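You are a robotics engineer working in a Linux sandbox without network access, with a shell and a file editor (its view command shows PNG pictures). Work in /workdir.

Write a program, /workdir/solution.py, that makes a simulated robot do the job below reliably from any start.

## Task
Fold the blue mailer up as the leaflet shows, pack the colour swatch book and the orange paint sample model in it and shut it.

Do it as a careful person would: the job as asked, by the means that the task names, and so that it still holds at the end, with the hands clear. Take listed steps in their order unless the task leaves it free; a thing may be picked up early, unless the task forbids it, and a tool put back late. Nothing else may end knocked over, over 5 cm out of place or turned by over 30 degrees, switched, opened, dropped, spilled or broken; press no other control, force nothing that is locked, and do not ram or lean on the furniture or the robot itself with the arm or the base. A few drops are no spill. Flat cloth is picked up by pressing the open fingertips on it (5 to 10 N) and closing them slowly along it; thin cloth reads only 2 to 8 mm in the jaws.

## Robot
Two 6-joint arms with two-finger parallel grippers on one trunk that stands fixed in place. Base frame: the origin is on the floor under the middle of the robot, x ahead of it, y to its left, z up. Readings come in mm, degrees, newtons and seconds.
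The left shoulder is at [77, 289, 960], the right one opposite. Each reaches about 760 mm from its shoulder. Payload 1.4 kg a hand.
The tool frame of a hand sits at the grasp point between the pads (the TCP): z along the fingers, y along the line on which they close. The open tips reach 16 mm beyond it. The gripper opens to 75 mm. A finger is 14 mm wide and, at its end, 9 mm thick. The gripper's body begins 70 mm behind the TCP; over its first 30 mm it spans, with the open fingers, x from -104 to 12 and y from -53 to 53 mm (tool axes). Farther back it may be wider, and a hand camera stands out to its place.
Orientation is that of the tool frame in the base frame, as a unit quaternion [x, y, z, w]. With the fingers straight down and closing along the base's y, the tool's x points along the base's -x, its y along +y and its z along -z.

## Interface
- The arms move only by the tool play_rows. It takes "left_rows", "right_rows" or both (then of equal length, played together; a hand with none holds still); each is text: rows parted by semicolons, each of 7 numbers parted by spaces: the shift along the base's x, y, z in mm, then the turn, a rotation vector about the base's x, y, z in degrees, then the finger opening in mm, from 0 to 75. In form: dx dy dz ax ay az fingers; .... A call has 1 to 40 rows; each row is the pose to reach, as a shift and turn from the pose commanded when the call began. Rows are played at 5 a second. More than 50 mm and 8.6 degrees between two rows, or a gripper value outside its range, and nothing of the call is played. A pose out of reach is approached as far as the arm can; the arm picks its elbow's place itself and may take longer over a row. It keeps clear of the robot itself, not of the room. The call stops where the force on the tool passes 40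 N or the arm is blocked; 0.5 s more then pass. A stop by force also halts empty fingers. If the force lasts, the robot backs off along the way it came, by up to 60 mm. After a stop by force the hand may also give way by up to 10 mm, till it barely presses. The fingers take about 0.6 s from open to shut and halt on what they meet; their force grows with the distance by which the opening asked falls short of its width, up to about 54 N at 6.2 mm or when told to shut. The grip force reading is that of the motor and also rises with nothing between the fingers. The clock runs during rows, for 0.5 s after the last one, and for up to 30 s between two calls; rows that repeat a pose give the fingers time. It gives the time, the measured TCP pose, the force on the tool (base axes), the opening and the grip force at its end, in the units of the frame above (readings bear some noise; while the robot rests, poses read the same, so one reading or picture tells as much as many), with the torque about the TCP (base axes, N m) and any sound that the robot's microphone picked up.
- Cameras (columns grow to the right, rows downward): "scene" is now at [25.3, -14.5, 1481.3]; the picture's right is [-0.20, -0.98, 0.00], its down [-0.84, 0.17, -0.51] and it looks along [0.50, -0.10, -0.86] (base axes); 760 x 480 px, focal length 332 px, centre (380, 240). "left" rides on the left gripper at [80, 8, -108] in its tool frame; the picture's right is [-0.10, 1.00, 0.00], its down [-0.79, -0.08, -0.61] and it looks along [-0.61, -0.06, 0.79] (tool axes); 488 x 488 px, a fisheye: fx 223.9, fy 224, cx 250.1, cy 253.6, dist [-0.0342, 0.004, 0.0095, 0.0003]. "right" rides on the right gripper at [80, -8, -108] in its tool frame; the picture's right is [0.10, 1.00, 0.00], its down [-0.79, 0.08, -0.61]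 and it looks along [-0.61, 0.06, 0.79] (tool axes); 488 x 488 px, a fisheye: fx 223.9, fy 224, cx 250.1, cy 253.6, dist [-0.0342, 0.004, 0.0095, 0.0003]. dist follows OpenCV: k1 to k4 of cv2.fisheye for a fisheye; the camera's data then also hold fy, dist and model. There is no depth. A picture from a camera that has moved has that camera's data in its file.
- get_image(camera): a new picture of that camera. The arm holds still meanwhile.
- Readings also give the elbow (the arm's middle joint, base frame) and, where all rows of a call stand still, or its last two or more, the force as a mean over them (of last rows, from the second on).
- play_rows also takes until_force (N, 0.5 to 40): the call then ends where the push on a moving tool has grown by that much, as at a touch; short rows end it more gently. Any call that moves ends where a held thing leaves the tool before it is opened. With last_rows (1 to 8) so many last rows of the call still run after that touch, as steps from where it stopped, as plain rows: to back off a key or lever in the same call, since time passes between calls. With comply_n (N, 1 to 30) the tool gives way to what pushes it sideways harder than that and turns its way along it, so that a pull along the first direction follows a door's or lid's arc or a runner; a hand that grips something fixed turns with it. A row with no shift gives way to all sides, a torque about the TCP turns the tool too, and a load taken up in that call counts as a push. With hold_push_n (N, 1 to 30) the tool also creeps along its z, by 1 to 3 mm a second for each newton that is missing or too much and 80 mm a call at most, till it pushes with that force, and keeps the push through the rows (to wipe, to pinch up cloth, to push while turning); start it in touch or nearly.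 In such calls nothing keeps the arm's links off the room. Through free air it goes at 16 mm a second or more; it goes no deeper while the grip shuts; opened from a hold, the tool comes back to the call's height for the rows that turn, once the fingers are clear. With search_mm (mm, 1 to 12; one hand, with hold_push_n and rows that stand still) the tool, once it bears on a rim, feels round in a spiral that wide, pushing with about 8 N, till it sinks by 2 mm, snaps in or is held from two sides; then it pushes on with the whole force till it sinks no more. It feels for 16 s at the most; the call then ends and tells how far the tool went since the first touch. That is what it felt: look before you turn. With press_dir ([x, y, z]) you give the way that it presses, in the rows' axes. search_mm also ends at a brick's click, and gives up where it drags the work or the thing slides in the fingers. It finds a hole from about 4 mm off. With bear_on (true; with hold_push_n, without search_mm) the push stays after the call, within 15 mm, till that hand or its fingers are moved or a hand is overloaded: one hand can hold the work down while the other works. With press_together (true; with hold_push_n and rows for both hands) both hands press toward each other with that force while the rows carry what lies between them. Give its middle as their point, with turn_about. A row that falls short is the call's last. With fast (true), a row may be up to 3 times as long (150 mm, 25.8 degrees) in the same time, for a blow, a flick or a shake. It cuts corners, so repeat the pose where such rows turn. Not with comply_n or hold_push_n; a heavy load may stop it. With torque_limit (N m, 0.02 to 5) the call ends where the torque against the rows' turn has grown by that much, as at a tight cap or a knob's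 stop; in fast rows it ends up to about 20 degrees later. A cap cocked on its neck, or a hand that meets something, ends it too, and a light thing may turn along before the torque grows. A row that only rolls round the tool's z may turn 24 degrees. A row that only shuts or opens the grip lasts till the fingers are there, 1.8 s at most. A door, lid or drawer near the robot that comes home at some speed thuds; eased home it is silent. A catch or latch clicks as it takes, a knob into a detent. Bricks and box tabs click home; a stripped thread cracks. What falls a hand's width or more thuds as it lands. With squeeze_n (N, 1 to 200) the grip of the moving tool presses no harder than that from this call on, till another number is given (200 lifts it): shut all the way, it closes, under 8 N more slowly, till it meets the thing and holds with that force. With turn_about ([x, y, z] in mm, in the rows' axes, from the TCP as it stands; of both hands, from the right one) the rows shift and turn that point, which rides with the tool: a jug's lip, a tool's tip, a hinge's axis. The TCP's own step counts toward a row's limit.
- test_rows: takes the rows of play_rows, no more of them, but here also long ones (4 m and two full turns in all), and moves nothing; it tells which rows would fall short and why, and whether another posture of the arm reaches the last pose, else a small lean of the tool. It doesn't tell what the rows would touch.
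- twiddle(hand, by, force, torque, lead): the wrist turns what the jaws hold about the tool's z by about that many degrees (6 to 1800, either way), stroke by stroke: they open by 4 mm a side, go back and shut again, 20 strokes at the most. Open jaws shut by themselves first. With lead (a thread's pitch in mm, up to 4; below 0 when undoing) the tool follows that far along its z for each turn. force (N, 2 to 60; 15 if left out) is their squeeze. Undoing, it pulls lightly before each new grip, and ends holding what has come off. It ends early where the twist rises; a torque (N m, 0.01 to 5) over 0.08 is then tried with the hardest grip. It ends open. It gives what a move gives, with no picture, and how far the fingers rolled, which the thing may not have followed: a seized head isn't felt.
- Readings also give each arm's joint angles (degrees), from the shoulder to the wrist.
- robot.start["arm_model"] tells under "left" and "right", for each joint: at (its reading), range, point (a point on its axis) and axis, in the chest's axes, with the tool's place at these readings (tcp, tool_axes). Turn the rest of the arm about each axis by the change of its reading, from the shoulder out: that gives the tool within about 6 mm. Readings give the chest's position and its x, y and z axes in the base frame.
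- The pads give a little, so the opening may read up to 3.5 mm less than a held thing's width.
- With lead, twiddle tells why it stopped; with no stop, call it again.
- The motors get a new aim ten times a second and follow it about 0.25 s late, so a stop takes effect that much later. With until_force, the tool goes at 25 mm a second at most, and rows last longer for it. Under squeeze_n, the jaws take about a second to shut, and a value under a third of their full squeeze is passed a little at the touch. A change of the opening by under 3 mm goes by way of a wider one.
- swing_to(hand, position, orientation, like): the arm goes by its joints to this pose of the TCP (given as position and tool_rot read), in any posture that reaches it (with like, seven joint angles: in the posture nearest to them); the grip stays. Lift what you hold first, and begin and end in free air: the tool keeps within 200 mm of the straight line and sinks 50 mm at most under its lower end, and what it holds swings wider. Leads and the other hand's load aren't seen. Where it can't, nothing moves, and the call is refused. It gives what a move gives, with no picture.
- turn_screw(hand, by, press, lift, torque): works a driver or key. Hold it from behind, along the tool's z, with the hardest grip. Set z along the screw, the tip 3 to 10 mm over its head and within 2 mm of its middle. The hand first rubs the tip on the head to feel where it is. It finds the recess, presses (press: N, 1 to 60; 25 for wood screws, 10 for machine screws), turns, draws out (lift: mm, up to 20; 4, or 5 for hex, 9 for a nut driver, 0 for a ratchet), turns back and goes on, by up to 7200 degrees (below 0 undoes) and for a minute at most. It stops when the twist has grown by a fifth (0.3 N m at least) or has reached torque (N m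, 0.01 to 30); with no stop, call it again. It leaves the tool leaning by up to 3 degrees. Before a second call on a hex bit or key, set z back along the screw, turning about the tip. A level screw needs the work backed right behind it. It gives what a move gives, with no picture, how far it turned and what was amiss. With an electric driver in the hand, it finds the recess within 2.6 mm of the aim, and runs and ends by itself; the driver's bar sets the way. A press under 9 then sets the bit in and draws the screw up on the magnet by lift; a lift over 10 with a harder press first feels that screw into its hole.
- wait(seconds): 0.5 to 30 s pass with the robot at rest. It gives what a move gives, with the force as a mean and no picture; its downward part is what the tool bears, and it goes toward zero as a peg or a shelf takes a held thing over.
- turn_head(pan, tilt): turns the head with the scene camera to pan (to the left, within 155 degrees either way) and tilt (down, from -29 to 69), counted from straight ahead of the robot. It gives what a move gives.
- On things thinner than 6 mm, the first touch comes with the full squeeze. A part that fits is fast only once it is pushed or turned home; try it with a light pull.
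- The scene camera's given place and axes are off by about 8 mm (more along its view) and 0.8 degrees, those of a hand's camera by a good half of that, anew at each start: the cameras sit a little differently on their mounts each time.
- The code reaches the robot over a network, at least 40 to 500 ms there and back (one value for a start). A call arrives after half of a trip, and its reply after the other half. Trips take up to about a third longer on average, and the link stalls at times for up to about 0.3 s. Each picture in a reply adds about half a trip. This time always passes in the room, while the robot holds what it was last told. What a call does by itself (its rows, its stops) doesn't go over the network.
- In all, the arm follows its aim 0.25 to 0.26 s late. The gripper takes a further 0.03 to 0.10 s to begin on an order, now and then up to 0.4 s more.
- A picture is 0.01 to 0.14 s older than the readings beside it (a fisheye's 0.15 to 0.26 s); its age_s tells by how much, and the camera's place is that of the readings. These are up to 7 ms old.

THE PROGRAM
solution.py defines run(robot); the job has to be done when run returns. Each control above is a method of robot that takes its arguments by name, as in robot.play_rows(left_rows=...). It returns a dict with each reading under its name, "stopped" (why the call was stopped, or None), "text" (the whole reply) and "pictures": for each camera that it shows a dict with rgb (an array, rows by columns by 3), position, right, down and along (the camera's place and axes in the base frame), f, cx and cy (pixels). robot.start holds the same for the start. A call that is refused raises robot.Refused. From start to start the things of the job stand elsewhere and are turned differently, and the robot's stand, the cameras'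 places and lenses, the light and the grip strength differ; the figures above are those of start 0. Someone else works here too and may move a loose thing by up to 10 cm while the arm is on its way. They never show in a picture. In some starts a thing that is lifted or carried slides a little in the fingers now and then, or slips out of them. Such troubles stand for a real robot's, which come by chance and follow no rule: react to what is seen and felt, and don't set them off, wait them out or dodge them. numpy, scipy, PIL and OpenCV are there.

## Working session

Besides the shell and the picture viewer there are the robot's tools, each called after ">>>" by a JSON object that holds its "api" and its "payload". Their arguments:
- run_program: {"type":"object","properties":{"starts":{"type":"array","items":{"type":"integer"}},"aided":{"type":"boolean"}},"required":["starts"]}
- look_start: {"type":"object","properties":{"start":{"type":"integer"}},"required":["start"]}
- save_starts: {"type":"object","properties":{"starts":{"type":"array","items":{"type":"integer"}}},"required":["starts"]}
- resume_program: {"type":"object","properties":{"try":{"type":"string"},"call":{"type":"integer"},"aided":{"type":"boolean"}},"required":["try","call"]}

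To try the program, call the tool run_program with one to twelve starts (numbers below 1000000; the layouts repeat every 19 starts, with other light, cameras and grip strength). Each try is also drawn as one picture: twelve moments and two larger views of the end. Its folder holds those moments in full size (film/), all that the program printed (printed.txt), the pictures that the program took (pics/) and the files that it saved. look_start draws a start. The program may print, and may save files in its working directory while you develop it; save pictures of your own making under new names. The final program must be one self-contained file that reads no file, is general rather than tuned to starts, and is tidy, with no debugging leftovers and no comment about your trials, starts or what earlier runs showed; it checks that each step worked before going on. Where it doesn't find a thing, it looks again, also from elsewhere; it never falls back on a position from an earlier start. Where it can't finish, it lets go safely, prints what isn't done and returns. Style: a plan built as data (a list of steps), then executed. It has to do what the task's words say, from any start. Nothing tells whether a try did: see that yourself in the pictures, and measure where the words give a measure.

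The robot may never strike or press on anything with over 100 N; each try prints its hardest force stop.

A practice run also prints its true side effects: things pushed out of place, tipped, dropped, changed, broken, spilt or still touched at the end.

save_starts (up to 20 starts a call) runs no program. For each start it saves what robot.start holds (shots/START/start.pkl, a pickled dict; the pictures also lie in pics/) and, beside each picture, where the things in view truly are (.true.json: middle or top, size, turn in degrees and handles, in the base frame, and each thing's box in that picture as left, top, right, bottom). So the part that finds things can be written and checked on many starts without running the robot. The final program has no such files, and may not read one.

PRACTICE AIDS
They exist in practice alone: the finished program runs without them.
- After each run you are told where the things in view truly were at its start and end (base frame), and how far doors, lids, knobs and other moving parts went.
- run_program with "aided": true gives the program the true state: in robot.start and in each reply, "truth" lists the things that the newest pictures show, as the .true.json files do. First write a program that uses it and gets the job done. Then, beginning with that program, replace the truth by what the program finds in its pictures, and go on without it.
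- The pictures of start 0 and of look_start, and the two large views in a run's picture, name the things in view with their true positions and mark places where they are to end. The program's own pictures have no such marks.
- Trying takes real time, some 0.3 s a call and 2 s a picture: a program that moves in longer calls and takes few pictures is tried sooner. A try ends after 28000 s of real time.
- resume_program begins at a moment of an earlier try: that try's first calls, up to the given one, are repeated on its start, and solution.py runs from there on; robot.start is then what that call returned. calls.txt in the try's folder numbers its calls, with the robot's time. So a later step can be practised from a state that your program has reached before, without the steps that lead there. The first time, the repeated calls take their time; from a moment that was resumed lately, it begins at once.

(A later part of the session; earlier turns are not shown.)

>>> {"api": "run_program", "payload": {"starts": [57,58,61,62,63,64,65,66,67,69,74,75], "aided": true}}

```text
start 57: the program ran to its end; ended at 831 s after 467 calls; force stops 1, the hardest at 40 N; side effects: none; picture: runs/039_start57/film.png
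truly, at the start (base frame, mm): blue mailer middle [473.0, 72.0, 741.0], turned -33.0 degrees; colour swatch book middle [445.0, -289.0, 752.0], turned 86.0 degrees; blue mailer inside top [475.0, 75.0, 743.0], turned -33.0 degrees; orange paint sample model middle [521.0, -292.0, 753.0], turned 91.0 degrees; blue mailer left lid wing middle [478.0, 262.0, 741.0], turned to 0.0 degrees (shut 90.0, open 0.0); blue mailer left back ear middle [427.0, 198.0, 741.0], turned to 0.0 degrees (shut 90.0, open 0.0); blue mailer left inner wall middle [317.0, 173.0, 741.0], turned to -0.0 degrees (shut 90.0, open 0.0); blue mailer tuck flap middle [603.0, 273.0, 741.0], turned to -0.0 degrees (shut 90.0, open 0.0); blue mailer left wall top middle [345.0, 155.0, 741.0], turned to -0.0 degrees (shut 90.0, open 0.0); white sample tray middle [481.0, -291.0, 745.0], turned 88.0 degrees; blue mailer lid middle [561.0, 208.0, 741.0], turned to -0.0 degrees (shut 90.0, open 0.0); blue mailer left outer wall middle [373.0, 137.0, 741.0], turned to -0.0 degrees (shut 90.0, open 0.0); blue mailer back wall middle [518.0, 141.0, 741.0], turned to -0.0 degrees (shut 90.0, open 0.0)
truly, at the end (base frame, mm): blue mailer middle [433.0, 19.0, 741.0], turned -138.0 degrees; orange paint sample model middle [435.0, 32.0, 768.0], turned -140.0 degrees; white sample tray middle [475.0, -291.0, 745.0], turned 88.0 degrees; blue mailer tuck flap middle [396.0, 61.0, 848.0], turned to 61.1 degrees (shut 90.0, open 0.0); blue mailer front wall middle [399.0, 57.0, 772.0], turned to 91.2 degrees (shut 90.0, open 0.0); blue mailer right wall top middle [370.0, -38.0, 803.0], turned to 84.3 degrees (shut 90.0, open 0.0); blue mailer right lid wing middle [375.0, -29.0, 813.0], turned to 92.8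 degrees (shut 90.0, open 0.0); blue mailer right outer wall middle [368.0, -40.0, 772.0], turned to 89.6 degrees (shut 90.0, open 0.0); blue mailer right inner wall middle [373.0, -35.0, 774.0], turned to 95.0 degrees (shut 90.0, open 0.0); blue mailer left outer wall middle [499.0, 79.0, 772.0], turned to 89.6 degrees (shut 90.0, open 0.0); blue mailer lid middle [440.0, 12.0, 831.0], turned to 53.6 degrees (shut 90.0, open 0.0)
truly, parts that move: blue mailer left lid wing turns from 90 (shut) to 0 (open) degrees: 0 at the start, 0 to 144.7 on the way, 88.6 at the end; blue mailer left back ear turns from 90 (shut) to 0 (open) degrees: 0 at the start, -1.2 to 137.1 on the way, 89.4 at the end; blue mailer left inner wall turns from 90 (shut) to 0 (open) degrees: -0 at the start, -0 to 108.5 on the way, 96.7 at the end; blue mailer tuck flap turns from 90 (shut) to 0 (open) degrees: -0 at the start, -4.7 to 134.2 on the way, 61.1 at the end; blue mailer left wall top turns from 90 (shut) to 0 (open) degrees: -0 at the start, -0 to 95.3 on the way, 82.5 at the end; blue mailer lid turns from 90 (shut) to 0 (open) degrees: -0 at the start, -2.6 to 85.9 on the way, 53.6 at the end; blue mailer left outer wall turns from 90 (shut) to 0 (open) degrees: -0 at the start, -0 to 90.4 on the way, 89.6 at the end; blue mailer back wall turns from 90 (shut) to 0 (open) degrees: -0 at the start, -0.3 to 139.8 on the way, 91.3 at the end

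start 58: the program ran to its end; ended at 850 s after 494 calls; force stops 0; side effects: none; picture: runs/039_start58/film.png
truly, at the start (base frame, mm): blue mailer middle [414.0, 288.0, 741.0], turned 150.0 degrees; colour swatch book middle [315.0, -129.0, 752.0], turned 47.0 degrees; blue mailer inside top [412.0, 285.0, 743.0], turned 150.0 degrees; orange paint sample model middle [373.0, -179.0, 753.0], turned 52.0 degrees; blue mailer right back ear middle [281.0, 272.0, 741.0], turned to 0.0 degrees (shut 90.0, open 0.0); blue mailer right outer wall middle [311.0, 348.0, 741.0], turned to -0.0 degrees (shut 90.0, open 0.0); blue mailer right wall top middle [282.0, 364.0, 741.0], turned to -0.0 degrees (shut 90.0, open 0.0); blue mailer tuck flap middle [295.0, 81.0, 741.0], turned to -0.0 degrees (shut 90.0, open 0.0); blue mailer right lid wing middle [247.0, 197.0, 741.0], turned to 0.0 degrees (shut 90.0, open 0.0); blue mailer right inner wall middle [253.0, 381.0, 741.0], turned to -0.0 degrees (shut 90.0, open 0.0); blue mailer back wall middle [373.0, 217.0, 741.0], turned to -0.0 degrees (shut 90.0, open 0.0); blue mailer lid middle [333.0, 147.0, 741.0], turned to -0.0 degrees (shut 90.0, open 0.0); white sample tray middle [343.0, -153.0, 745.0], turned 49.0 degrees; blue mailer right front ear middle [361.0, 412.0, 741.0], turned to -0.0 degrees (shut 90.0, open 0.0); blue mailer left lid wing middle [420.0, 98.0, 741.0], turned to 0.0 degrees (shut 90.0, open 0.0); blue mailer front wall middle [455.0, 359.0, 741.0], turned to 0.0 degrees (shut 90.0, open 0.0)
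truly, at the end (base frame, mm): blue mailer middle [504.0, 183.0, 741.0], turned -48.0 degrees; blue mailer inside top [507.0, 186.0, 743.0], turned -48.0 degrees; blue mailer left wall top middle [447.0, 247.0, 803.0], turned to 83.8 degrees (shut 90.0, open 0.0); blue mailer left lid wing middle [449.0, 239.0, 814.0], turned to 88.1 degrees (shut 90.0, open 0.0); blue mailer left outer wall middle [445.0, 249.0, 772.0], turned to 89.6 degrees (shut 90.0, open 0.0); blue mailer left front ear middle [424.0, 226.0, 772.0], turned to 89.4 degrees (shut 90.0, open 0.0); blue mailer left inner wall middle [449.0, 244.0, 774.0], turned to 95.5 degrees (shut 90.0, open 0.0); blue mailer tuck flap middle [461.0, 145.0, 856.0], turned to 47.3 degrees (shut 90.0, open 0.0); white sample tray middle [335.0, -144.0, 745.0], turned 50.0 degrees; blue mailer lid middle [511.0, 190.0, 832.0], turned to 52.9 degrees (shut 90.0, open 0.0); blue mailer front wall middle [464.0, 148.0, 772.0], turned to 86.1 degrees (shut 90.0, open 0.0); blue mailer back wall middle [542.0, 217.0, 772.0], turned to 91.3 degrees (shut 90.0, open 0.0); blue mailer right lid wing middle [552.0, 125.0, 814.0], turned to 92.9 degrees (shut 90.0, open 0.0); blue mailer right wall top middle [560.0, 120.0, 803.0], turned to 84.1 degrees (shut 90.0, open 0.0); blue mailer right front ear middle [537.0, 99.0, 772.0], turned to 89.4 degrees (shut 90.0, open 0.0); blue mailer right outer wall middle [563.0, 117.0, 772.0], turned to 89.6 degrees (shut 90.0, open 0.0)
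truly, parts that move: blue mailer right back ear turns from 90 (shut) to 0 (open) degrees: 0 at the start, -7.7 to 153.2 on the way, 89.4 at the end; blue mailer right outer wall turns from 90 (shut) to 0 (open) degrees: -0 at the start, -0 to 90.4 on the way, 89.6 at the end; blue mailer right wall top turns from 90 (shut) to 0 (open) degrees: -0 at the start, -0.1 to 97.9 on the way, 84.1 at the end; blue mailer tuck flap turns from 90 (shut) to 0 (open) degrees: -0 at the start, -1.3 to 105.3 on the way, 47.3 at the end; blue mailer right lid wing turns from 90 (shut) to 0 (open) degrees: 0 at the start, -0.4 to 157.9 on the way, 92.9 at the end; blue mailer right inner wall turns from 90 (shut) to 0 (open) degrees: -0 at the start, -0.1 to 112.9 on the way, 95.2 at the end; blue mailer back wall turns from 90 (shut) to 0 (open) degrees: -0 at the start, -0.1 to 140 on the way, 91.3 at the end; blue mailer lid turns from 90 (shut) to 0 (open) degrees: -0 at the start, -2 to 85.2 on the way, 52.9 at the end

start 61: the program ran to its end; ended at 756 s after 426 calls; force stops 0; side effects: none; picture: runs/039_start61/film.png
truly, at the start (base frame, mm): blue mailer middle [452.0, 178.0, 741.0], turned -66.0 degrees; colour swatch book middle [567.0, -295.0, 752.0], turned -179.0 degrees; blue mailer inside top [456.0, 180.0, 743.0], turned -66.0 degrees; orange paint sample model middle [562.0, -219.0, 753.0], turned -174.0 degrees; blue mailer left inner wall middle [376.0, 348.0, 741.0], turned to -0.0 degrees (shut 90.0, open 0.0); blue mailer left wall top middle [390.0, 318.0, 741.0], turned to -0.0 degrees (shut 90.0, open 0.0); blue mailer left outer wall middle [404.0, 287.0, 741.0], turned to -0.0 degrees (shut 90.0, open 0.0);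 blue mailer left back ear middle [482.0, 309.0, 741.0], turned to 0.0 degrees (shut 90.0, open 0.0); blue mailer left front ear middle [335.0, 243.0, 741.0], turned to -0.0 degrees (shut 90.0, open 0.0); blue mailer left lid wing middle [560.0, 335.0, 741.0], turned to 0.0 degrees (shut 90.0, open 0.0); white sample tray middle [565.0, -259.0, 745.0], turned -177.0 degrees; blue mailer back wall middle [527.0, 211.0, 741.0], turned to -0.0 degrees (shut 90.0, open 0.0); blue mailer front wall middle [377.0, 145.0, 741.0], turned to 0.0 degrees (shut 90.0, open 0.0); blue mailer lid middle [600.0, 244.0, 741.0], turned to -0.0 degrees (shut 90.0, open 0.0)
truly, at the end (base frame, mm): blue mailer middle [537.0, 71.0, 741.0], turned -34.0 degrees; colour swatch book middle [532.0, 63.0, 751.0], turned -33.0 degrees; blue mailer inside top [539.0, 74.0, 743.0], turned -34.0 degrees; orange paint sample model middle [535.0, 65.0, 768.0], turned -33.0 degrees; blue mailer tuck flap middle [538.0, 72.0, 915.0], turned to 35.8 degrees (shut 90.0, open 0.0); blue mailer left lid wing middle [481.0, 126.0, 844.0], turned to 89.4 degrees (shut 90.0, open 0.0); blue mailer lid middle [557.0, 101.0, 850.0], turned to 15.1 degrees (shut 90.0, open 0.0); blue mailer left wall top middle [466.0, 118.0, 803.0], turned to 84.9 degrees (shut 90.0, open 0.0); blue mailer right lid wing middle [609.0, 41.0, 844.0], turned to 90.3 degrees (shut 90.0, open 0.0); blue mailer left front ear middle [448.0, 91.0, 773.0], turned to 89.4 degrees (shut 90.0, open 0.0); blue mailer left inner wall middle [469.0, 116.0, 773.0], turned to 94.3 degrees (shut 90.0, open 0.0); blue mailer left outer wall middle [463.0, 120.0, 772.0], turned to 89.6 degrees (shut 90.0, open 0.0); blue mailer front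 wall middle [507.0, 25.0, 772.0], turned to 83.8 degrees (shut 90.0, open 0.0); blue mailer back wall middle [565.0, 113.0, 772.0], turned to 91.1 degrees (shut 90.0, open 0.0); blue mailer right wall top middle [608.0, 24.0, 803.0], turned to 83.7 degrees (shut 90.0, open 0.0); blue mailer right inner wall middle [605.0, 26.0, 774.0], turned to 95.6 degrees (shut 90.0, open 0.0)
truly, parts that move: blue mailer left inner wall turns from 90 (shut) to 0 (open) degrees: -0 at the start, -0 to 96.2 on the way, 94.3 at the end; blue mailer left wall top turns from 90 (shut) to 0 (open) degrees: -0 at the start, -0 to 98.1 on the way, 84.9 at the end; blue mailer left outer wall turns from 90 (shut) to 0 (open) degrees: -0 at the start, -0 to 90.4 on the way, 89.6 at the end; blue mailer left back ear turns from 90 (shut) to 0 (open) degrees: 0 at the start, -1 to 145.6 on the way, 89.5 at the end; blue mailer left front ear turns from 90 (shut) to 0 (open) degrees: -0 at the start, -24.3 to 144.3 on the way, 89.4 at the end; blue mailer left lid wing turns from 90 (shut) to 0 (open) degrees: 0 at the start, 0 to 152.3 on the way, 89.4 at the end; blue mailer back wall turns from 90 (shut) to 0 (open) degrees: -0 at the start, -0.2 to 140.2 on the way, 91.1 at the end; blue mailer front wall turns from 90 (shut) to 0 (open) degrees: 0 at the start, 0 to 147 on the way, 83.8 at the end

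start 62: the program ran to its end; ended at 934 s after 473 calls; force stops 0; side effects: none; picture: runs/039_start62/film.png
truly, at the start (base frame, mm): blue mailer middle [428.0, 197.0, 741.0], turned -106.0 degrees; colour swatch book middle [508.0, -290.0, 752.0], turned -148.0 degrees; blue mailer inside top [432.0, 196.0, 743.0], turned -106.0 degrees; orange paint sample model middle [466.0, -227.0, 753.0], turned -143.0 degrees; blue mailer left front ear middle [380.0, 322.0, 741.0], turned to -0.0 degrees (shut 90.0, open 0.0); blue mailer left inner wall middle [480.0, 375.0, 741.0], turned to -0.0 degrees (shut 90.0, open 0.0); blue mailer left wall top middle [470.0, 344.0, 741.0], turned to -0.0 degrees (shut 90.0, open 0.0); blue mailer left outer wall middle [461.0, 311.0, 741.0], turned to -0.0 degrees (shut 90.0, open 0.0); blue mailer front wall middle [350.0, 219.0, 741.0], turned to 0.0 degrees (shut 90.0, open 0.0); white sample tray middle [488.0, -260.0, 745.0], turned -146.0 degrees; blue mailer left back ear middle [535.0, 278.0, 741.0], turned to 0.0 degrees (shut 90.0, open 0.0)
truly, at the end (base frame, mm): blue mailer middle [496.0, 132.0, 741.0], turned -44.0 degrees; blue mailer inside top [499.0, 135.0, 743.0], turned -44.0 degrees; blue mailer left wall top middle [434.0, 191.0, 803.0], turned to 83.3 degrees (shut 90.0, open 0.0); blue mailer left outer wall middle [432.0, 193.0, 772.0], turned to 89.6 degrees (shut 90.0, open 0.0); blue mailer left inner wall middle [437.0, 188.0, 774.0], turned to 96.0 degrees (shut 90.0, open 0.0); blue mailer left lid wing middle [441.0, 186.0, 778.0], turned to 90.4 degrees (shut 90.0, open 0.0); blue mailer left front ear middle [412.0, 167.0, 773.0], turned to 89.4 degrees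 (shut 90.0, open 0.0); white sample tray middle [493.0, -263.0, 745.0], turned -146.0 degrees; blue mailer lid middle [496.0, 132.0, 800.0], turned to 91.4 degrees (shut 90.0, open 0.0); blue mailer back wall middle [531.0, 169.0, 772.0], turned to 91.3 degrees (shut 90.0, open 0.0); blue mailer tuck flap middle [462.0, 97.0, 771.0], turned to 88.0 degrees (shut 90.0, open 0.0); blue mailer front wall middle [458.0, 92.0, 771.0], turned to 82.9 degrees (shut 90.0, open 0.0)
truly, parts that move: blue mailer left front ear turns from 90 (shut) to 0 (open) degrees: -0 at the start, -24.1 to 141.4 on the way, 89.4 at the end; blue mailer left inner wall turns from 90 (shut) to 0 (open) degrees: -0 at the start, -0 to 107.9 on the way, 96 at the end; blue mailer left wall top turns from 90 (shut) to 0 (open) degrees: -0 at the start, -0.1 to 97.8 on the way, 83.3 at the end; blue mailer left outer wall turns from 90 (shut) to 0 (open) degrees: -0 at the start, -0 to 90.4 on the way, 89.6 at the end; blue mailer front wall turns from 90 (shut) to 0 (open) degrees: 0 at the start, 0 to 146.9 on the way, 82.9 at the end; blue mailer left back ear turns from 90 (shut) to 0 (open) degrees: 0 at the start, -1.2 to 143.1 on the way, 89.4 at the end; blue mailer right front ear turns from 90 (shut) to 0 (open) degrees: -0 at the start, -24.1 to 140.1 on the way, 89.4 at the end; blue mailer back wall turns from 90 (shut) to 0 (open) degrees: -0 at the start, -0.1 to 139.9 on the way, 91.3 at the end

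start 63: the program ran to its end; ended at 790 s after 448 calls; force stops 0; side effects: none; picture: runs/039_start63/film.png
truly, at the start (base frame, mm): blue mailer middle [481.0, 114.0, 741.0], turned -77.0 degrees; colour swatch book middle [475.0, -227.0, 752.0], turned -91.0 degrees; blue mailer inside top [485.0, 115.0, 743.0], turned -77.0 degrees; orange paint sample model middle [399.0, -228.0, 753.0], turned -86.0 degrees; white sample tray middle [439.0, -228.0, 745.0], turned -89.0 degrees; blue mailer right front ear middle [427.0, -9.0, 741.0], turned to -0.0 degrees (shut 90.0, open 0.0); blue mailer right inner wall middle [524.0, -67.0, 741.0], turned to -0.0 degrees (shut 90.0, open 0.0); blue mailer left front ear middle [378.0, 200.0, 741.0], turned to -0.0 degrees (shut 90.0, open 0.0); blue mailer right wall top middle [516.0, -35.0, 741.0], turned to -0.0 degrees (shut 90.0, open 0.0); blue mailer front wall middle [402.0, 95.0, 741.0], turned to 0.0 degrees (shut 90.0, open 0.0); blue mailer right outer wall middle [508.0, -2.0, 741.0], turned to -0.0 degrees (shut 90.0, open 0.0); blue mailer left outer wall middle [454.0, 230.0, 741.0], turned to -0.0 degrees (shut 90.0, open 0.0); blue mailer left wall top middle [446.0, 263.0, 741.0], turned to -0.0 degrees (shut 90.0, open 0.0); blue mailer left inner wall middle [438.0, 295.0, 741.0], turned to -0.0 degrees (shut 90.0, open 0.0); blue mailer right back ear middle [584.0, 28.0, 741.0], turned to 0.0 degrees (shut 90.0, open 0.0); blue mailer left back ear middle [535.0, 237.0, 741.0], turned to 0.0 degrees (shut 90.0, open 0.0)
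truly, at the end (base frame, mm): blue mailer inside top [491.0, 134.0, 743.0], turned -47.0 degrees; blue mailer left wall top middle [430.0, 194.0, 803.0], turned to 81.4 degrees (shut 90.0, open 0.0); blue mailer left outer wall middle [427.0, 196.0, 772.0], turned to 89.6 degrees (shut 90.0, open 0.0); blue mailer left inner wall middle [432.0, 191.0, 774.0], turned to 97.8 degrees (shut 90.0, open 0.0); blue mailer left lid wing middle [436.0, 189.0, 778.0], turned to 89.0 degrees (shut 90.0, open 0.0); blue mailer left front ear middle [406.0, 172.0, 773.0], turned to 89.4 degrees (shut 90.0, open 0.0); white sample tray middle [446.0, -225.0, 745.0], turned -89.0 degrees; blue mailer lid middle [488.0, 132.0, 800.0], turned to 91.4 degrees (shut 90.0, open 0.0); blue mailer back wall middle [525.0, 166.0, 772.0], turned to 91.3 degrees (shut 90.0, open 0.0); blue mailer tuck flap middle [452.0, 98.0, 771.0], turned to 88.0 degrees (shut 90.0, open 0.0); blue mailer front wall middle [447.0, 94.0, 771.0], turned to 82.9 degrees (shut 90.0, open 0.0); blue mailer right lid wing middle [540.0, 77.0, 778.0], turned to 93.5 degrees (shut 90.0, open 0.0); blue mailer right wall top middle [546.0, 69.0, 803.0], turned to 85.6 degrees (shut 90.0, open 0.0)
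truly, parts that move: blue mailer right front ear turns from 90 (shut) to 0 (open) degrees: -0 at the start, -18.2 to 141.5 on the way, 89.6 at the end; blue mailer right inner wall turns from 90 (shut) to 0 (open) degrees: -0 at the start, -0 to 94.5 on the way, 93.7 at the end; blue mailer left front ear turns from 90 (shut) to 0 (open) degrees: -0 at the start, -18.2 to 142.2 on the way, 89.4 at the end; blue mailer right wall top turns from 90 (shut) to 0 (open) degrees: -0 at the start, -0 to 99.2 on the way, 85.6 at the end; blue mailer front wall turns from 90 (shut) to 0 (open) degrees: 0 at the start, 0 to 144.7 on the way, 82.9 at the end; blue mailer right outer wall turns from 90 (shut) to 0 (open) degrees: -0 at the start, -0 to 90.4 on the way, 89.5 at the end; blue mailer left outer wall turns from 90 (shut) to 0 (open) degrees: -0 at the start, -0 to 90.4 on the way, 89.6 at the end; blue mailer left wall top turns from 90 (shut) to 0 (open) degrees: -0 at the start, -0 to 98.7 on the way, 81.4 at the end

start 64: the program ran to its end; ended at 892 s after 479 calls; force stops 0; side effects: none; picture: runs/039_start64/film.png
truly, at the start (base frame, mm): blue mailer middle [377.0, 293.0, 741.0], turned -120.0 degrees; colour swatch book middle [551.0, -155.0, 752.0], turned -147.0 degrees; blue mailer inside top [380.0, 291.0, 743.0], turned -120.0 degrees; orange paint sample model middle [508.0, -93.0, 753.0], turned -142.0 degrees; blue mailer right front ear middle [253.0, 240.0, 741.0], turned to -0.0 degrees (shut 90.0, open 0.0); blue mailer right outer wall middle [317.0, 190.0, 741.0], turned to -0.0 degrees (shut 90.0, open 0.0); blue mailer front wall middle [306.0, 334.0, 741.0], turned to 0.0 degrees (shut 90.0, open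 0.0); blue mailer right wall top middle [300.0, 161.0, 741.0], turned to -0.0 degrees (shut 90.0, open 0.0); blue mailer right inner wall middle [284.0, 132.0, 741.0], turned to -0.0 degrees (shut 90.0, open 0.0); blue mailer right back ear middle [393.0, 160.0, 741.0], turned to 0.0 degrees (shut 90.0, open 0.0); blue mailer back wall middle [448.0, 252.0, 741.0], turned to -0.0 degrees (shut 90.0, open 0.0); blue mailer left front ear middle [361.0, 427.0, 741.0], turned to -0.0 degrees (shut 90.0, open 0.0); blue mailer left outer wall middle [436.0, 396.0, 741.0], turned to -0.0 degrees (shut 90.0, open 0.0); blue mailer right lid wing middle [468.0, 126.0, 741.0], turned to 0.0 degrees (shut 90.0, open 0.0); blue mailer lid middle [518.0, 212.0, 741.0], turned to -0.0 degrees (shut 90.0, open 0.0); blue mailer left back ear middle [500.0, 346.0, 741.0], turned to 0.0 degrees (shut 90.0, open 0.0)
truly, at the end (base frame, mm): blue mailer middle [425.0, 42.0, 741.0], turned -144.0 degrees; orange paint sample model middle [420.0, 47.0, 768.0], turned -144.0 degrees; blue mailer tuck flap middle [392.0, 87.0, 849.0], turned to 58.1 degrees (shut 90.0, open 0.0); blue mailer front wall middle [395.0, 83.0, 772.0], turned to 91.1 degrees (shut 90.0, open 0.0); blue mailer lid middle [430.0, 34.0, 831.0], turned to 53.9 degrees (shut 90.0, open 0.0); blue mailer right wall top middle [356.0, -9.0, 803.0], turned to 87.0 degrees (shut 90.0, open 0.0); white sample tray middle [533.0, -128.0, 745.0], turned -146.0 degrees; blue mailer left outer wall middle [496.0, 94.0, 772.0], turned to 89.6 degrees (shut 90.0, open 0.0); blue mailer right lid wing middle [360.0, -1.0, 813.0], turned to 88.2 degrees (shut 90.0, open 0.0); blue mailer right outer wall middle [354.0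, -11.0, 772.0], turned to 89.6 degrees (shut 90.0, open 0.0); blue mailer right inner wall middle [359.0, -6.0, 773.0], turned to 92.3 degrees (shut 90.0, open 0.0)
truly, parts that move: blue mailer right front ear turns from 90 (shut) to 0 (open) degrees: -0 at the start, -19.1 to 142.8 on the way, 89.4 at the end; blue mailer right outer wall turns from 90 (shut) to 0 (open) degrees: -0 at the start, -0.1 to 90.4 on the way, 89.6 at the end; blue mailer front wall turns from 90 (shut) to 0 (open) degrees: 0 at the start, 0 to 143.7 on the way, 91.1 at the end; blue mailer right wall top turns from 90 (shut) to 0 (open) degrees: -0 at the start, -0 to 98.1 on the way, 87 at the end; blue mailer right inner wall turns from 90 (shut) to 0 (open) degrees: -0 at the start, -0 to 103.2 on the way, 92.3 at the end; blue mailer right back ear turns from 90 (shut) to 0 (open) degrees: 0 at the start, -7.3 to 134.6 on the way, 89.5 at the end; blue mailer back wall turns from 90 (shut) to 0 (open) degrees: -0 at the start, -1 to 139.8 on the way, 91.3 at the end; blue mailer left front ear turns from 90 (shut) to 0 (open) degrees: -0 at the start, -20.2 to 146.1 on the way, 89.4 at the end

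start 65: the program ran to its end; ended at 774 s after 466 calls; force stops 1, the hardest at 40 N; side effects: none; picture: runs/039_start65/film.png
truly, at the start (base frame, mm): blue mailer middle [421.0, 258.0, 741.0], turned -178.0 degrees; colour swatch book middle [315.0, -107.0, 752.0], turned 8.0 degrees; blue mailer inside top [421.0, 254.0, 743.0], turned -178.0 degrees; orange paint sample model middle [328.0, -182.0, 753.0], turned 13.0 degrees; blue mailer right outer wall middle [302.0, 255.0, 741.0], turned to -0.0 degrees (shut 90.0, open 0.0); blue mailer right back ear middle [316.0, 174.0, 741.0], turned to 0.0 degrees (shut 90.0, open 0.0); blue mailer right wall top middle [268.0, 254.0, 741.0], turned to -0.0 degrees (shut 90.0, open 0.0); blue mailer right inner wall middle [235.0, 252.0, 741.0], turned to -0.0 degrees (shut 90.0, open 0.0); blue mailer right front ear middle [311.0, 336.0, 741.0], turned to -0.0 degrees (shut 90.0, open 0.0); blue mailer back wall middle [423.0, 176.0, 741.0], turned to -0.0 degrees (shut 90.0, open 0.0); white sample tray middle [321.0, -143.0, 745.0], turned 10.0 degrees; blue mailer right lid wing middle [327.0, 93.0, 741.0], turned to 0.0 degrees (shut 90.0, open 0.0); blue mailer front wall middle [418.0, 340.0, 741.0], turned to 0.0 degrees (shut 90.0, open 0.0); blue mailer tuck flap middle [428.0, 19.0, 741.0], turned to -0.0 degrees (shut 90.0, open 0.0); blue mailer lid middle [426.0, 96.0, 741.0], turned to -0.0 degrees (shut 90.0, open 0.0); blue mailer left back ear middle [531.0, 181.0, 741.0], turned to 0.0 degrees (shut 90.0, open 0.0)
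truly, at the end (base frame, mm): blue mailer middle [465.0, 18.0, 741.0], turned -126.0 degrees; blue mailer inside top [468.0, 16.0, 743.0], turned -126.0 degrees; orange paint sample model middle [454.0, 33.0, 768.0], turned -127.0 degrees; white sample tray middle [321.0, -142.0, 745.0], turned 10.0 degrees; blue mailer right lid wing middle [422.0, -45.0, 830.0], turned to 91.0 degrees (shut 90.0, open 0.0); blue mailer tuck flap middle [437.0, 38.0, 885.0], turned to 53.2 degrees (shut 90.0, open 0.0); blue mailer right wall top middle [414.0, -51.0, 803.0], turned to 89.8 degrees (shut 90.0, open 0.0); blue mailer left front ear middle [491.0, 104.0, 771.0], turned to 89.4 degrees (shut 90.0, open 0.0); blue mailer right outer wall middle [412.0, -53.0, 772.0], turned to 89.5 degrees (shut 90.0, open 0.0); blue mailer right inner wall middle [417.0, -47.0, 773.0], turned to 89.5 degrees (shut 90.0, open 0.0); blue mailer left lid wing middle [512.0, 78.0, 831.0], turned to 92.3 degrees (shut 90.0, open 0.0); blue mailer front wall middle [423.0, 49.0, 772.0], turned to 89.5 degrees (shut 90.0, open 0.0); blue mailer left wall top middle [515.0, 87.0, 803.0], turned to 86.8 degrees (shut 90.0, open 0.0); blue mailer left inner wall middle [513.0, 84.0, 773.0], turned to 92.5 degrees (shut 90.0, open 0.0)
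truly, parts that move: blue mailer right outer wall turns from 90 (shut) to 0 (open) degrees: -0 at the start, -0 to 90.4 on the way, 89.5 at the end; blue mailer right back ear turns from 90 (shut) to 0 (open) degrees: 0 at the start, -9 to 147.2 on the way, 89.5 at the end; blue mailer right wall top turns from 90 (shut) to 0 (open) degrees: -0 at the start, -0 to 98.3 on the way, 89.8 at the end; blue mailer right inner wall turns from 90 (shut) to 0 (open) degrees: -0 at the start, -0 to 109.6 on the way, 89.5 at the end; blue mailer right front ear turns from 90 (shut) to 0 (open) degrees: -0 at the start, -25.5 to 143.4 on the way, 89.4 at the end; blue mailer back wall turns from 90 (shut) to 0 (open) degrees: -0 at the start, -0.1 to 140.5 on the way, 91.3 at the end; blue mailer right lid wing turns from 90 (shut) to 0 (open) degrees: 0 at the start, 0 to 154.1 on the way, 91 at the end; blue mailer front wall turns from 90 (shut) to 0 (open) degrees: 0 at the start, 0 to 147.4 on the way, 89.5 at the end

start 66: the program ran to its end; ended at 932 s after 498 calls; force stops 0; side effects: none; picture: runs/039_start66/film.png
truly, at the start (base frame, mm): blue mailer middle [462.0, 254.0, 741.0], turned -53.0 degrees; colour swatch book middle [508.0, -80.0, 752.0], turned 168.0 degrees; blue mailer inside top [465.0, 257.0, 743.0], turned -53.0 degrees; orange paint sample model middle [521.0, -5.0, 753.0], turned 173.0 degrees; blue mailer left inner wall middle [350.0, 403.0, 741.0], turned to -0.0 degrees (shut 90.0, open 0.0); blue mailer left wall top middle [370.0, 376.0, 741.0], turned to -0.0 degrees (shut 90.0, open 0.0); blue mailer left outer wall middle [390.0, 349.0, 741.0], turned to -0.0 degrees (shut 90.0, open 0.0); blue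 mailer left front ear middle [333.0, 292.0, 741.0], turned to -0.0 degrees (shut 90.0, open 0.0); blue mailer left back ear middle [461.0, 389.0, 741.0], turned to 0.0 degrees (shut 90.0, open 0.0); blue mailer left lid wing middle [532.0, 431.0, 741.0], turned to 0.0 degrees (shut 90.0, open 0.0); blue mailer front wall middle [397.0, 205.0, 741.0], turned to 0.0 degrees (shut 90.0, open 0.0); blue mailer back wall middle [527.0, 304.0, 741.0], turned to -0.0 degrees (shut 90.0, open 0.0)
truly, at the end (base frame, mm): blue mailer inside top [470.0, 174.0, 743.0], turned -41.0 degrees; blue mailer left wall top middle [403.0, 226.0, 803.0], turned to 85.5 degrees (shut 90.0, open 0.0); blue mailer left outer wall middle [401.0, 229.0, 772.0], turned to 89.6 degrees (shut 90.0, open 0.0); blue mailer left inner wall middle [406.0, 224.0, 773.0], turned to 93.8 degrees (shut 90.0, open 0.0); blue mailer left lid wing middle [410.0, 222.0, 778.0], turned to 89.8 degrees (shut 90.0, open 0.0); blue mailer left front ear middle [382.0, 202.0, 773.0], turned to 89.5 degrees (shut 90.0, open 0.0); blue mailer lid middle [468.0, 171.0, 800.0], turned to 91.4 degrees (shut 90.0, open 0.0); blue mailer back wall middle [501.0, 209.0, 772.0], turned to 91.3 degrees (shut 90.0, open 0.0); blue mailer tuck flap middle [436.0, 134.0, 771.0], turned to 88.0 degrees (shut 90.0, open 0.0); blue mailer front wall middle [432.0, 129.0, 771.0], turned to 83.0 degrees (shut 90.0, open 0.0); blue mailer right wall top middle [532.0, 115.0, 803.0], turned to 83.1 degrees (shut 90.0, open 0.0); blue mailer right lid wing middle [526.0, 122.0, 778.0], turned to 91.8 degrees (shut 90.0, open 0.0); blue mailer right inner wall middle [529.0, 118.0, 774.0], turned to 96.1 degrees (shut 90.0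, open 0.0); blue mailer right outer wall middle [535.0, 113.0, 772.0], turned to 89.6 degrees (shut 90.0, open 0.0); blue mailer right front ear middle [511.0, 90.0, 773.0], turned to 89.4 degrees (shut 90.0, open 0.0)
truly, parts that move: blue mailer left inner wall turns from 90 (shut) to 0 (open) degrees: -0 at the start, -0 to 107.4 on the way, 93.8 at the end; blue mailer left wall top turns from 90 (shut) to 0 (open) degrees: -0 at the start, -0 to 98.5 on the way, 85.5 at the end; blue mailer left outer wall turns from 90 (shut) to 0 (open) degrees: -0 at the start, -0 to 90.4 on the way, 89.6 at the end; blue mailer left front ear turns from 90 (shut) to 0 (open) degrees: -0 at the start, -25.6 to 145.7 on the way, 89.5 at the end; blue mailer left back ear turns from 90 (shut) to 0 (open) degrees: 0 at the start, -1 to 143.8 on the way, 89.4 at the end; blue mailer left lid wing turns from 90 (shut) to 0 (open) degrees: 0 at the start, 0 to 152.9 on the way, 89.8 at the end; blue mailer front wall turns from 90 (shut) to 0 (open) degrees: 0 at the start, 0 to 147.4 on the way, 83 at the end; blue mailer back wall turns from 90 (shut) to 0 (open) degrees: -0 at the start, -0 to 139.5 on the way, 91.3 at the end

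start 67: the program ran to its end; ended at 1058 s after 486 calls; force stops 0; side effects: none; picture: runs/039_start67/film.png
truly, at the start (base frame, mm): blue mailer middle [439.0, 159.0, 741.0], turned -115.0 degrees; colour swatch book middle [530.0, -186.0, 752.0], turned -82.0 degrees; blue mailer inside top [443.0, 157.0, 743.0], turned -115.0 degrees; orange paint sample model middle [455.0, -199.0, 753.0], turned -77.0 degrees; blue mailer left front ear middle [411.0, 290.0, 741.0], turned to -0.0 degrees (shut 90.0, open 0.0); blue mailer front wall middle [365.0, 193.0, 741.0], turned to 0.0 degrees (shut 90.0, open 0.0); blue mailer left inner wall middle [517.0, 327.0, 741.0], turned to -0.0 degrees (shut 90.0, open 0.0); blue mailer left wall top middle [503.0, 297.0, 741.0], turned to -0.0 degrees (shut 90.0, open 0.0); blue mailer left outer wall middle [489.0, 267.0, 741.0], turned to -0.0 degrees (shut 90.0, open 0.0); white sample tray middle [495.0, -192.0, 745.0], turned -80.0 degrees
truly, at the end (base frame, mm): blue mailer middle [518.0, 146.0, 741.0], turned -46.0 degrees; blue mailer inside top [521.0, 149.0, 743.0], turned -46.0 degrees; orange paint sample model middle [542.0, 165.0, 760.0], turned -45.0 degrees; blue mailer left wall top middle [458.0, 207.0, 803.0], turned to 82.9 degrees (shut 90.0, open 0.0); blue mailer left lid wing middle [462.0, 199.0, 814.0], turned to 92.1 degrees (shut 90.0, open 0.0); blue mailer left outer wall middle [456.0, 210.0, 772.0], turned to 89.6 degrees (shut 90.0, open 0.0); blue mailer left inner wall middle [461.0, 205.0, 774.0], turned to 96.4 degrees (shut 90.0, open 0.0); blue mailer left front ear middle [437.0, 187.0, 771.0], turned to 89.4 degrees (shut 90.0, open 0.0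); blue mailer tuck flap middle [478.0, 107.0, 853.0], turned to 53.8 degrees (shut 90.0, open 0.0); blue mailer lid middle [525.0, 153.0, 832.0], turned to 52.7 degrees (shut 90.0, open 0.0); white sample tray middle [498.0, -191.0, 745.0], turned -80.0 degrees; blue mailer back wall middle [554.0, 182.0, 772.0], turned to 91.3 degrees (shut 90.0, open 0.0); blue mailer front wall middle [481.0, 110.0, 772.0], turned to 89.3 degrees (shut 90.0, open 0.0); blue mailer right lid wing middle [568.0, 90.0, 814.0], turned to 93.8 degrees (shut 90.0, open 0.0)
truly, parts that move: blue mailer left front ear turns from 90 (shut) to 0 (open) degrees: -0 at the start, -27.1 to 142.8 on the way, 89.4 at the end; blue mailer front wall turns from 90 (shut) to 0 (open) degrees: 0 at the start, 0 to 148.1 on the way, 89.3 at the end; blue mailer left inner wall turns from 90 (shut) to 0 (open) degrees: -0 at the start, -0 to 102.5 on the way, 96.4 at the end; blue mailer left wall top turns from 90 (shut) to 0 (open) degrees: -0 at the start, -0 to 98.3 on the way, 82.9 at the end; blue mailer left outer wall turns from 90 (shut) to 0 (open) degrees: -0 at the start, -0 to 90.4 on the way, 89.6 at the end; blue mailer right front ear turns from 90 (shut) to 0 (open) degrees: -0 at the start, -27.1 to 146.3 on the way, 89.4 at the end; blue mailer left back ear turns from 90 (shut) to 0 (open) degrees: 0 at the start, -1.2 to 148.9 on the way, 89.4 at the end; blue mailer back wall turns from 90 (shut) to 0 (open) degrees: -0 at the start, -0.1 to 140.1 on the way, 91.3 at the end

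start 69: the program ran to its end; ended at 681 s after 363 calls; force stops 0; side effects: none; picture: runs/039_start69/film.png
truly, at the start (base frame, mm): blue mailer middle [490.0, 245.0, 741.0], turned -73.0 degrees; colour swatch book middle [487.0, -173.0, 752.0], turned 144.0 degrees; blue mailer inside top [494.0, 246.0, 743.0], turned -73.0 degrees; orange paint sample model middle [529.0, -110.0, 753.0], turned 149.0 degrees; blue mailer front wall middle [412.0, 221.0, 741.0], turned to 0.0 degrees (shut 90.0, open 0.0); blue mailer left front ear middle [382.0, 324.0, 741.0], turned to -0.0 degrees (shut 90.0, open 0.0); blue mailer left outer wall middle [455.0, 358.0, 741.0], turned to -0.0 degrees (shut 90.0, open 0.0); blue mailer right front ear middle [444.0, 118.0, 741.0], turned to -0.0 degrees (shut 90.0, open 0.0); blue mailer left wall top middle [445.0, 391.0, 741.0], turned to -0.0 degrees (shut 90.0, open 0.0); blue mailer left inner wall middle [436.0, 422.0, 741.0], turned to -0.0 degrees (shut 90.0, open 0.0); blue mailer right outer wall middle [524.0, 131.0, 741.0], turned to -0.0 degrees (shut 90.0, open 0.0); blue mailer left back ear middle [536.0, 371.0, 741.0], turned to 0.0 degrees (shut 90.0, open 0.0); blue mailer back wall middle [569.0, 268.0, 741.0], turned to -0.0 degrees (shut 90.0, open 0.0); blue mailer right wall top middle [534.0, 98.0, 741.0], turned to -0.0 degrees (shut 90.0, open 0.0); blue mailer right inner wall middle [544.0, 67.0, 741.0], turned to -0.0 degrees (shut 90.0, open 0.0); blue mailer right back ear middle [598.0, 165.0, 741.0], turned to 0.0 degrees (shut 90.0, open 0.0)
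truly, at the end (base frame, mm): blue mailer middle [406.0, 185.0, 741.0], turned -88.0 degrees; colour swatch book middle [400.0, 186.0, 751.0], turned -88.0 degrees; blue mailer inside top [410.0, 185.0, 743.0], turned -88.0 degrees; orange paint sample model middle [543.0, -109.0, 753.0], turned 148.0 degrees; blue mailer left wall top middle [404.0, 270.0, 803.0], turned to 85.5 degrees (shut 90.0, open 0.0); blue mailer left lid wing middle [461.0, 286.0, 852.0], turned to 0.8 degrees (shut 90.0, open 0.0); blue mailer left outer wall middle [404.0, 274.0, 772.0], turned to 89.5 degrees (shut 90.0, open 0.0); blue mailer front wall middle [351.0, 184.0, 772.0], turned to 83.9 degrees (shut 90.0, open 0.0); blue mailer tuck flap middle [470.0, 187.0, 929.0], turned to 0.1 degrees (shut 90.0, open 0.0); blue mailer lid middle [464.0, 187.0, 852.0], turned to -1.4 degrees (shut 90.0, open 0.0); blue mailer back wall middle [459.0, 186.0, 772.0], turned to 87.2 degrees (shut 90.0, open 0.0); blue mailer right wall top middle [408.0, 100.0, 803.0], turned to 85.7 degrees (shut 90.0, open 0.0); blue mailer right front ear middle [376.0, 99.0, 773.0], turned to 89.4 degrees (shut 90.0, open 0.0); blue mailer right inner wall middle [408.0, 104.0, 773.0], turned to 93.6 degrees (shut 90.0, open 0.0); blue mailer right outer wall middle [408.0, 97.0, 772.0], turned to 89.5 degrees (shut 90.0, open 0.0); blue mailer right lid wing middle [467.0, 87.0, 852.0], turned to -0.2 degrees (shut 90.0, open 0.0)
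truly, parts that move: blue mailer front wall turns from 90 (shut) to 0 (open) degrees: 0 at the start, 0 to 146.9 on the way, 83.9 at the end; blue mailer left front ear turns from 90 (shut) to 0 (open) degrees: -0 at the start, -24.2 to 142.3 on the way, 89.4 at the end; blue mailer left outer wall turns from 90 (shut) to 0 (open) degrees: -0 at the start, -0 to 90.4 on the way, 89.5 at the end; blue mailer right front ear turns from 90 (shut) to 0 (open) degrees: -0 at the start, -24.2 to 138.1 on the way, 89.4 at the end; blue mailer left wall top turns from 90 (shut) to 0 (open) degrees: -0 at the start, -0 to 98.3 on the way, 85.5 at the end; blue mailer left inner wall turns from 90 (shut) to 0 (open) degrees: -0 at the start, -0 to 104.7 on the way, 93.8 at the end; blue mailer right outer wall turns from 90 (shut) to 0 (open) degrees: -0 at the start, -0 to 90.4 on the way, 89.5 at the end; blue mailer left back ear turns from 90 (shut) to 0 (open) degrees: 0 at the start, -1.1 to 138.4 on the way, 89.4 at the end

start 74: the program ran to its end; ended at 847 s after 474 calls; force stops 0; side effects: none; picture: runs/039_start74/film.png
truly, at the start (base frame, mm): blue mailer middle [429.0, 126.0, 741.0], turned 138.0 degrees; colour swatch book middle [385.0, -326.0, 752.0], turned 168.0 degrees; blue mailer inside top [426.0, 123.0, 743.0], turned 138.0 degrees; orange paint sample model middle [398.0, -251.0, 753.0], turned 173.0 degrees; blue mailer right inner wall middle [290.0, 250.0, 741.0], turned to -0.0 degrees (shut 90.0, open 0.0); blue mailer tuck flap middle [270.0, -53.0, 741.0], turned to -0.0 degrees (shut 90.0, open 0.0); blue mailer right wall top middle [314.0, 228.0, 741.0], turned to -0.0 degrees (shut 90.0, open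 0.0); white sample tray middle [391.0, -290.0, 745.0], turned 170.0 degrees; blue mailer right front ear middle [402.0, 258.0, 741.0], turned to -0.0 degrees (shut 90.0, open 0.0); blue mailer left lid wing middle [395.0, -61.0, 741.0], turned to 0.0 degrees (shut 90.0, open 0.0); blue mailer right outer wall middle [340.0, 205.0, 741.0], turned to -0.0 degrees (shut 90.0, open 0.0); blue mailer lid middle [321.0, 5.0, 741.0], turned to -0.0 degrees (shut 90.0, open 0.0); blue mailer left back ear middle [456.0, -5.0, 741.0], turned to 0.0 degrees (shut 90.0, open 0.0); blue mailer right back ear middle [295.0, 137.0, 741.0], turned to 0.0 degrees (shut 90.0, open 0.0); blue mailer right lid wing middle [247.0, 71.0, 741.0], turned to 0.0 degrees (shut 90.0, open 0.0); blue mailer back wall middle [374.0, 65.0, 741.0], turned to -0.0 degrees (shut 90.0, open 0.0)
truly, at the end (base frame, mm): blue mailer middle [439.0, 92.0, 741.0], turned -35.0 degrees; blue mailer inside top [441.0, 96.0, 743.0], turned -35.0 degrees; orange paint sample model middle [434.0, 87.0, 768.0], turned -35.0 degrees; white sample tray middle [391.0, -297.0, 745.0], turned 170.0 degrees; blue mailer left wall top middle [369.0, 141.0, 803.0], turned to 84.5 degrees (shut 90.0, open 0.0); blue mailer left lid wing middle [374.0, 133.0, 813.0], turned to 89.5 degrees (shut 90.0, open 0.0); blue mailer left outer wall middle [366.0, 143.0, 772.0], turned to 89.6 degrees (shut 90.0, open 0.0); blue mailer left inner wall middle [372.0, 139.0, 773.0], turned to 94.8 degrees (shut 90.0, open 0.0); blue mailer lid middle [444.0, 100.0, 831.0], turned to 53.5 degrees (shut 90.0, open 0.0); blue mailer back wall middle [468.0, 134.0, 772.0], turned to 91.3 degrees (shut 90.0, open 0.0); blue mailer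 tuck flap middle [407.0, 46.0, 850.0], turned to 56.8 degrees (shut 90.0, open 0.0); blue mailer front wall middle [410.0, 50.0, 772.0], turned to 91.2 degrees (shut 90.0, open 0.0); blue mailer right lid wing middle [501.0, 45.0, 813.0], turned to 88.2 degrees (shut 90.0, open 0.0); blue mailer right wall top middle [509.0, 44.0, 803.0], turned to 83.5 degrees (shut 90.0, open 0.0)
truly, parts that move: blue mailer right inner wall turns from 90 (shut) to 0 (open) degrees: -0 at the start, -0.1 to 109.7 on the way, 95.8 at the end; blue mailer tuck flap turns from 90 (shut) to 0 (open) degrees: -0 at the start, -1.9 to 127.2 on the way, 56.8 at the end; blue mailer right wall top turns from 90 (shut) to 0 (open) degrees: -0 at the start, -0.1 to 98.4 on the way, 83.5 at the end; blue mailer right front ear turns from 90 (shut) to 0 (open) degrees: -0 at the start, -26.3 to 138.7 on the way, 89.5 at the end; blue mailer left lid wing turns from 90 (shut) to 0 (open) degrees: 0 at the start, 0 to 152.5 on the way, 89.5 at the end; blue mailer right outer wall turns from 90 (shut) to 0 (open) degrees: -0 at the start, -0 to 90.4 on the way, 89.6 at the end; blue mailer lid turns from 90 (shut) to 0 (open) degrees: -0 at the start, -5.4 to 86.1 on the way, 53.5 at the end; blue mailer left back ear turns from 90 (shut) to 0 (open) degrees: 0 at the start, -1.2 to 151.4 on the way, 89.5 at the end

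start 75: the program ran to its end; ended at 879 s after 472 calls; force stops 0; side effects: none; picture: runs/039_start75/film.png
truly, at the start (base frame, mm): blue mailer middle [461.0, 132.0, 741.0], turned -63.0 degrees; colour swatch book middle [522.0, -256.0, 752.0], turned -155.0 degrees; blue mailer inside top [465.0, 134.0, 743.0], turned -63.0 degrees; orange paint sample model middle [487.0, -188.0, 753.0], turned -150.0 degrees; blue mailer left inner wall middle [376.0, 297.0, 741.0], turned to -0.0 degrees (shut 90.0, open 0.0); blue mailer left wall top middle [391.0, 268.0, 741.0], turned to -0.0 degrees (shut 90.0, open 0.0); blue mailer left outer wall middle [406.0, 238.0, 741.0], turned to -0.0 degrees (shut 90.0, open 0.0); blue mailer left front ear middle [340.0, 191.0, 741.0], turned to -0.0 degrees (shut 90.0, open 0.0); blue mailer left back ear middle [483.0, 264.0, 741.0], turned to 0.0 degrees (shut 90.0, open 0.0); blue mailer left lid wing middle [560.0, 295.0, 741.0], turned to 0.0 degrees (shut 90.0, open 0.0); white sample tray middle [505.0, -224.0, 745.0], turned -153.0 degrees; blue mailer front wall middle [388.0, 95.0, 741.0], turned to 0.0 degrees (shut 90.0, open 0.0); blue mailer back wall middle [534.0, 170.0, 741.0], turned to -0.0 degrees (shut 90.0, open 0.0)
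truly, at the end (base frame, mm): blue mailer middle [436.0, 89.0, 741.0], turned -41.0 degrees; blue mailer inside top [438.0, 92.0, 743.0], turned -41.0 degrees; blue mailer left wall top middle [372.0, 145.0, 803.0], turned to 83.2 degrees (shut 90.0, open 0.0); blue mailer left outer wall middle [369.0, 147.0, 772.0], turned to 89.6 degrees (shut 90.0, open 0.0); blue mailer left inner wall middle [374.0, 143.0, 774.0], turned to 96.0 degrees (shut 90.0, open 0.0); blue mailer left lid wing middle [378.0, 141.0, 778.0], turned to 89.0 degrees (shut 90.0, open 0.0); blue mailer left front ear middle [352.0, 123.0, 771.0], turned to 89.4 degrees (shut 90.0, open 0.0); white sample tray middle [508.0, -225.0, 745.0], turned -153.0 degrees; blue mailer back wall middle [469.0, 127.0, 772.0], turned to 91.3 degrees (shut 90.0, open 0.0); blue mailer lid middle [436.0, 89.0, 801.0], turned to 90.9 degrees (shut 90.0, open 0.0); blue mailer tuck flap middle [403.0, 52.0, 772.0], turned to 88.6 degrees (shut 90.0, open 0.0); blue mailer front wall middle [401.0, 50.0, 772.0], turned to 88.6 degrees (shut 90.0, open 0.0); blue mailer right lid wing middle [494.0, 40.0, 778.0], turned to 92.6 degrees (shut 90.0, open 0.0); blue mailer right wall top middle [500.0, 33.0, 803.0], turned to 89.0 degrees (shut 90.0, open 0.0); blue mailer right inner wall middle [497.0, 35.0, 773.0], turned to 90.3 degrees (shut 90.0, open 0.0)
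truly, parts that move: blue mailer left inner wall turns from 90 (shut) to 0 (open) degrees: -0 at the start, -0 to 110.1 on the way, 96 at the end; blue mailer left wall top turns from 90 (shut) to 0 (open) degrees: -0 at the start, -0 to 98.4 on the way, 83.2 at the end; blue mailer left outer wall turns from 90 (shut) to 0 (open) degrees: -0 at the start, -0 to 90.4 on the way, 89.6 at the end; blue mailer left front ear turns from 90 (shut) to 0 (open) degrees: -0 at the start, -18.1 to 139.4 on the way, 89.4 at the end; blue mailer left back ear turns from 90 (shut) to 0 (open) degrees: 0 at the start, -1.1 to 140.9 on the way, 89.4 at the end; blue mailer left lid wing turns from 90 (shut) to 0 (open) degrees: 0 at the start, -0.2 to 143.4 on the way, 89 at the end; blue mailer front wall turns from 90 (shut) to 0 (open) degrees: 0 at the start, 0 to 144.6 on the way, 88.6 at the end; blue mailer back wall turns from 90 (shut) to 0 (open) degrees: -0 at the start, -0.2 to 139.7 on the way, 91.3 at the end
```

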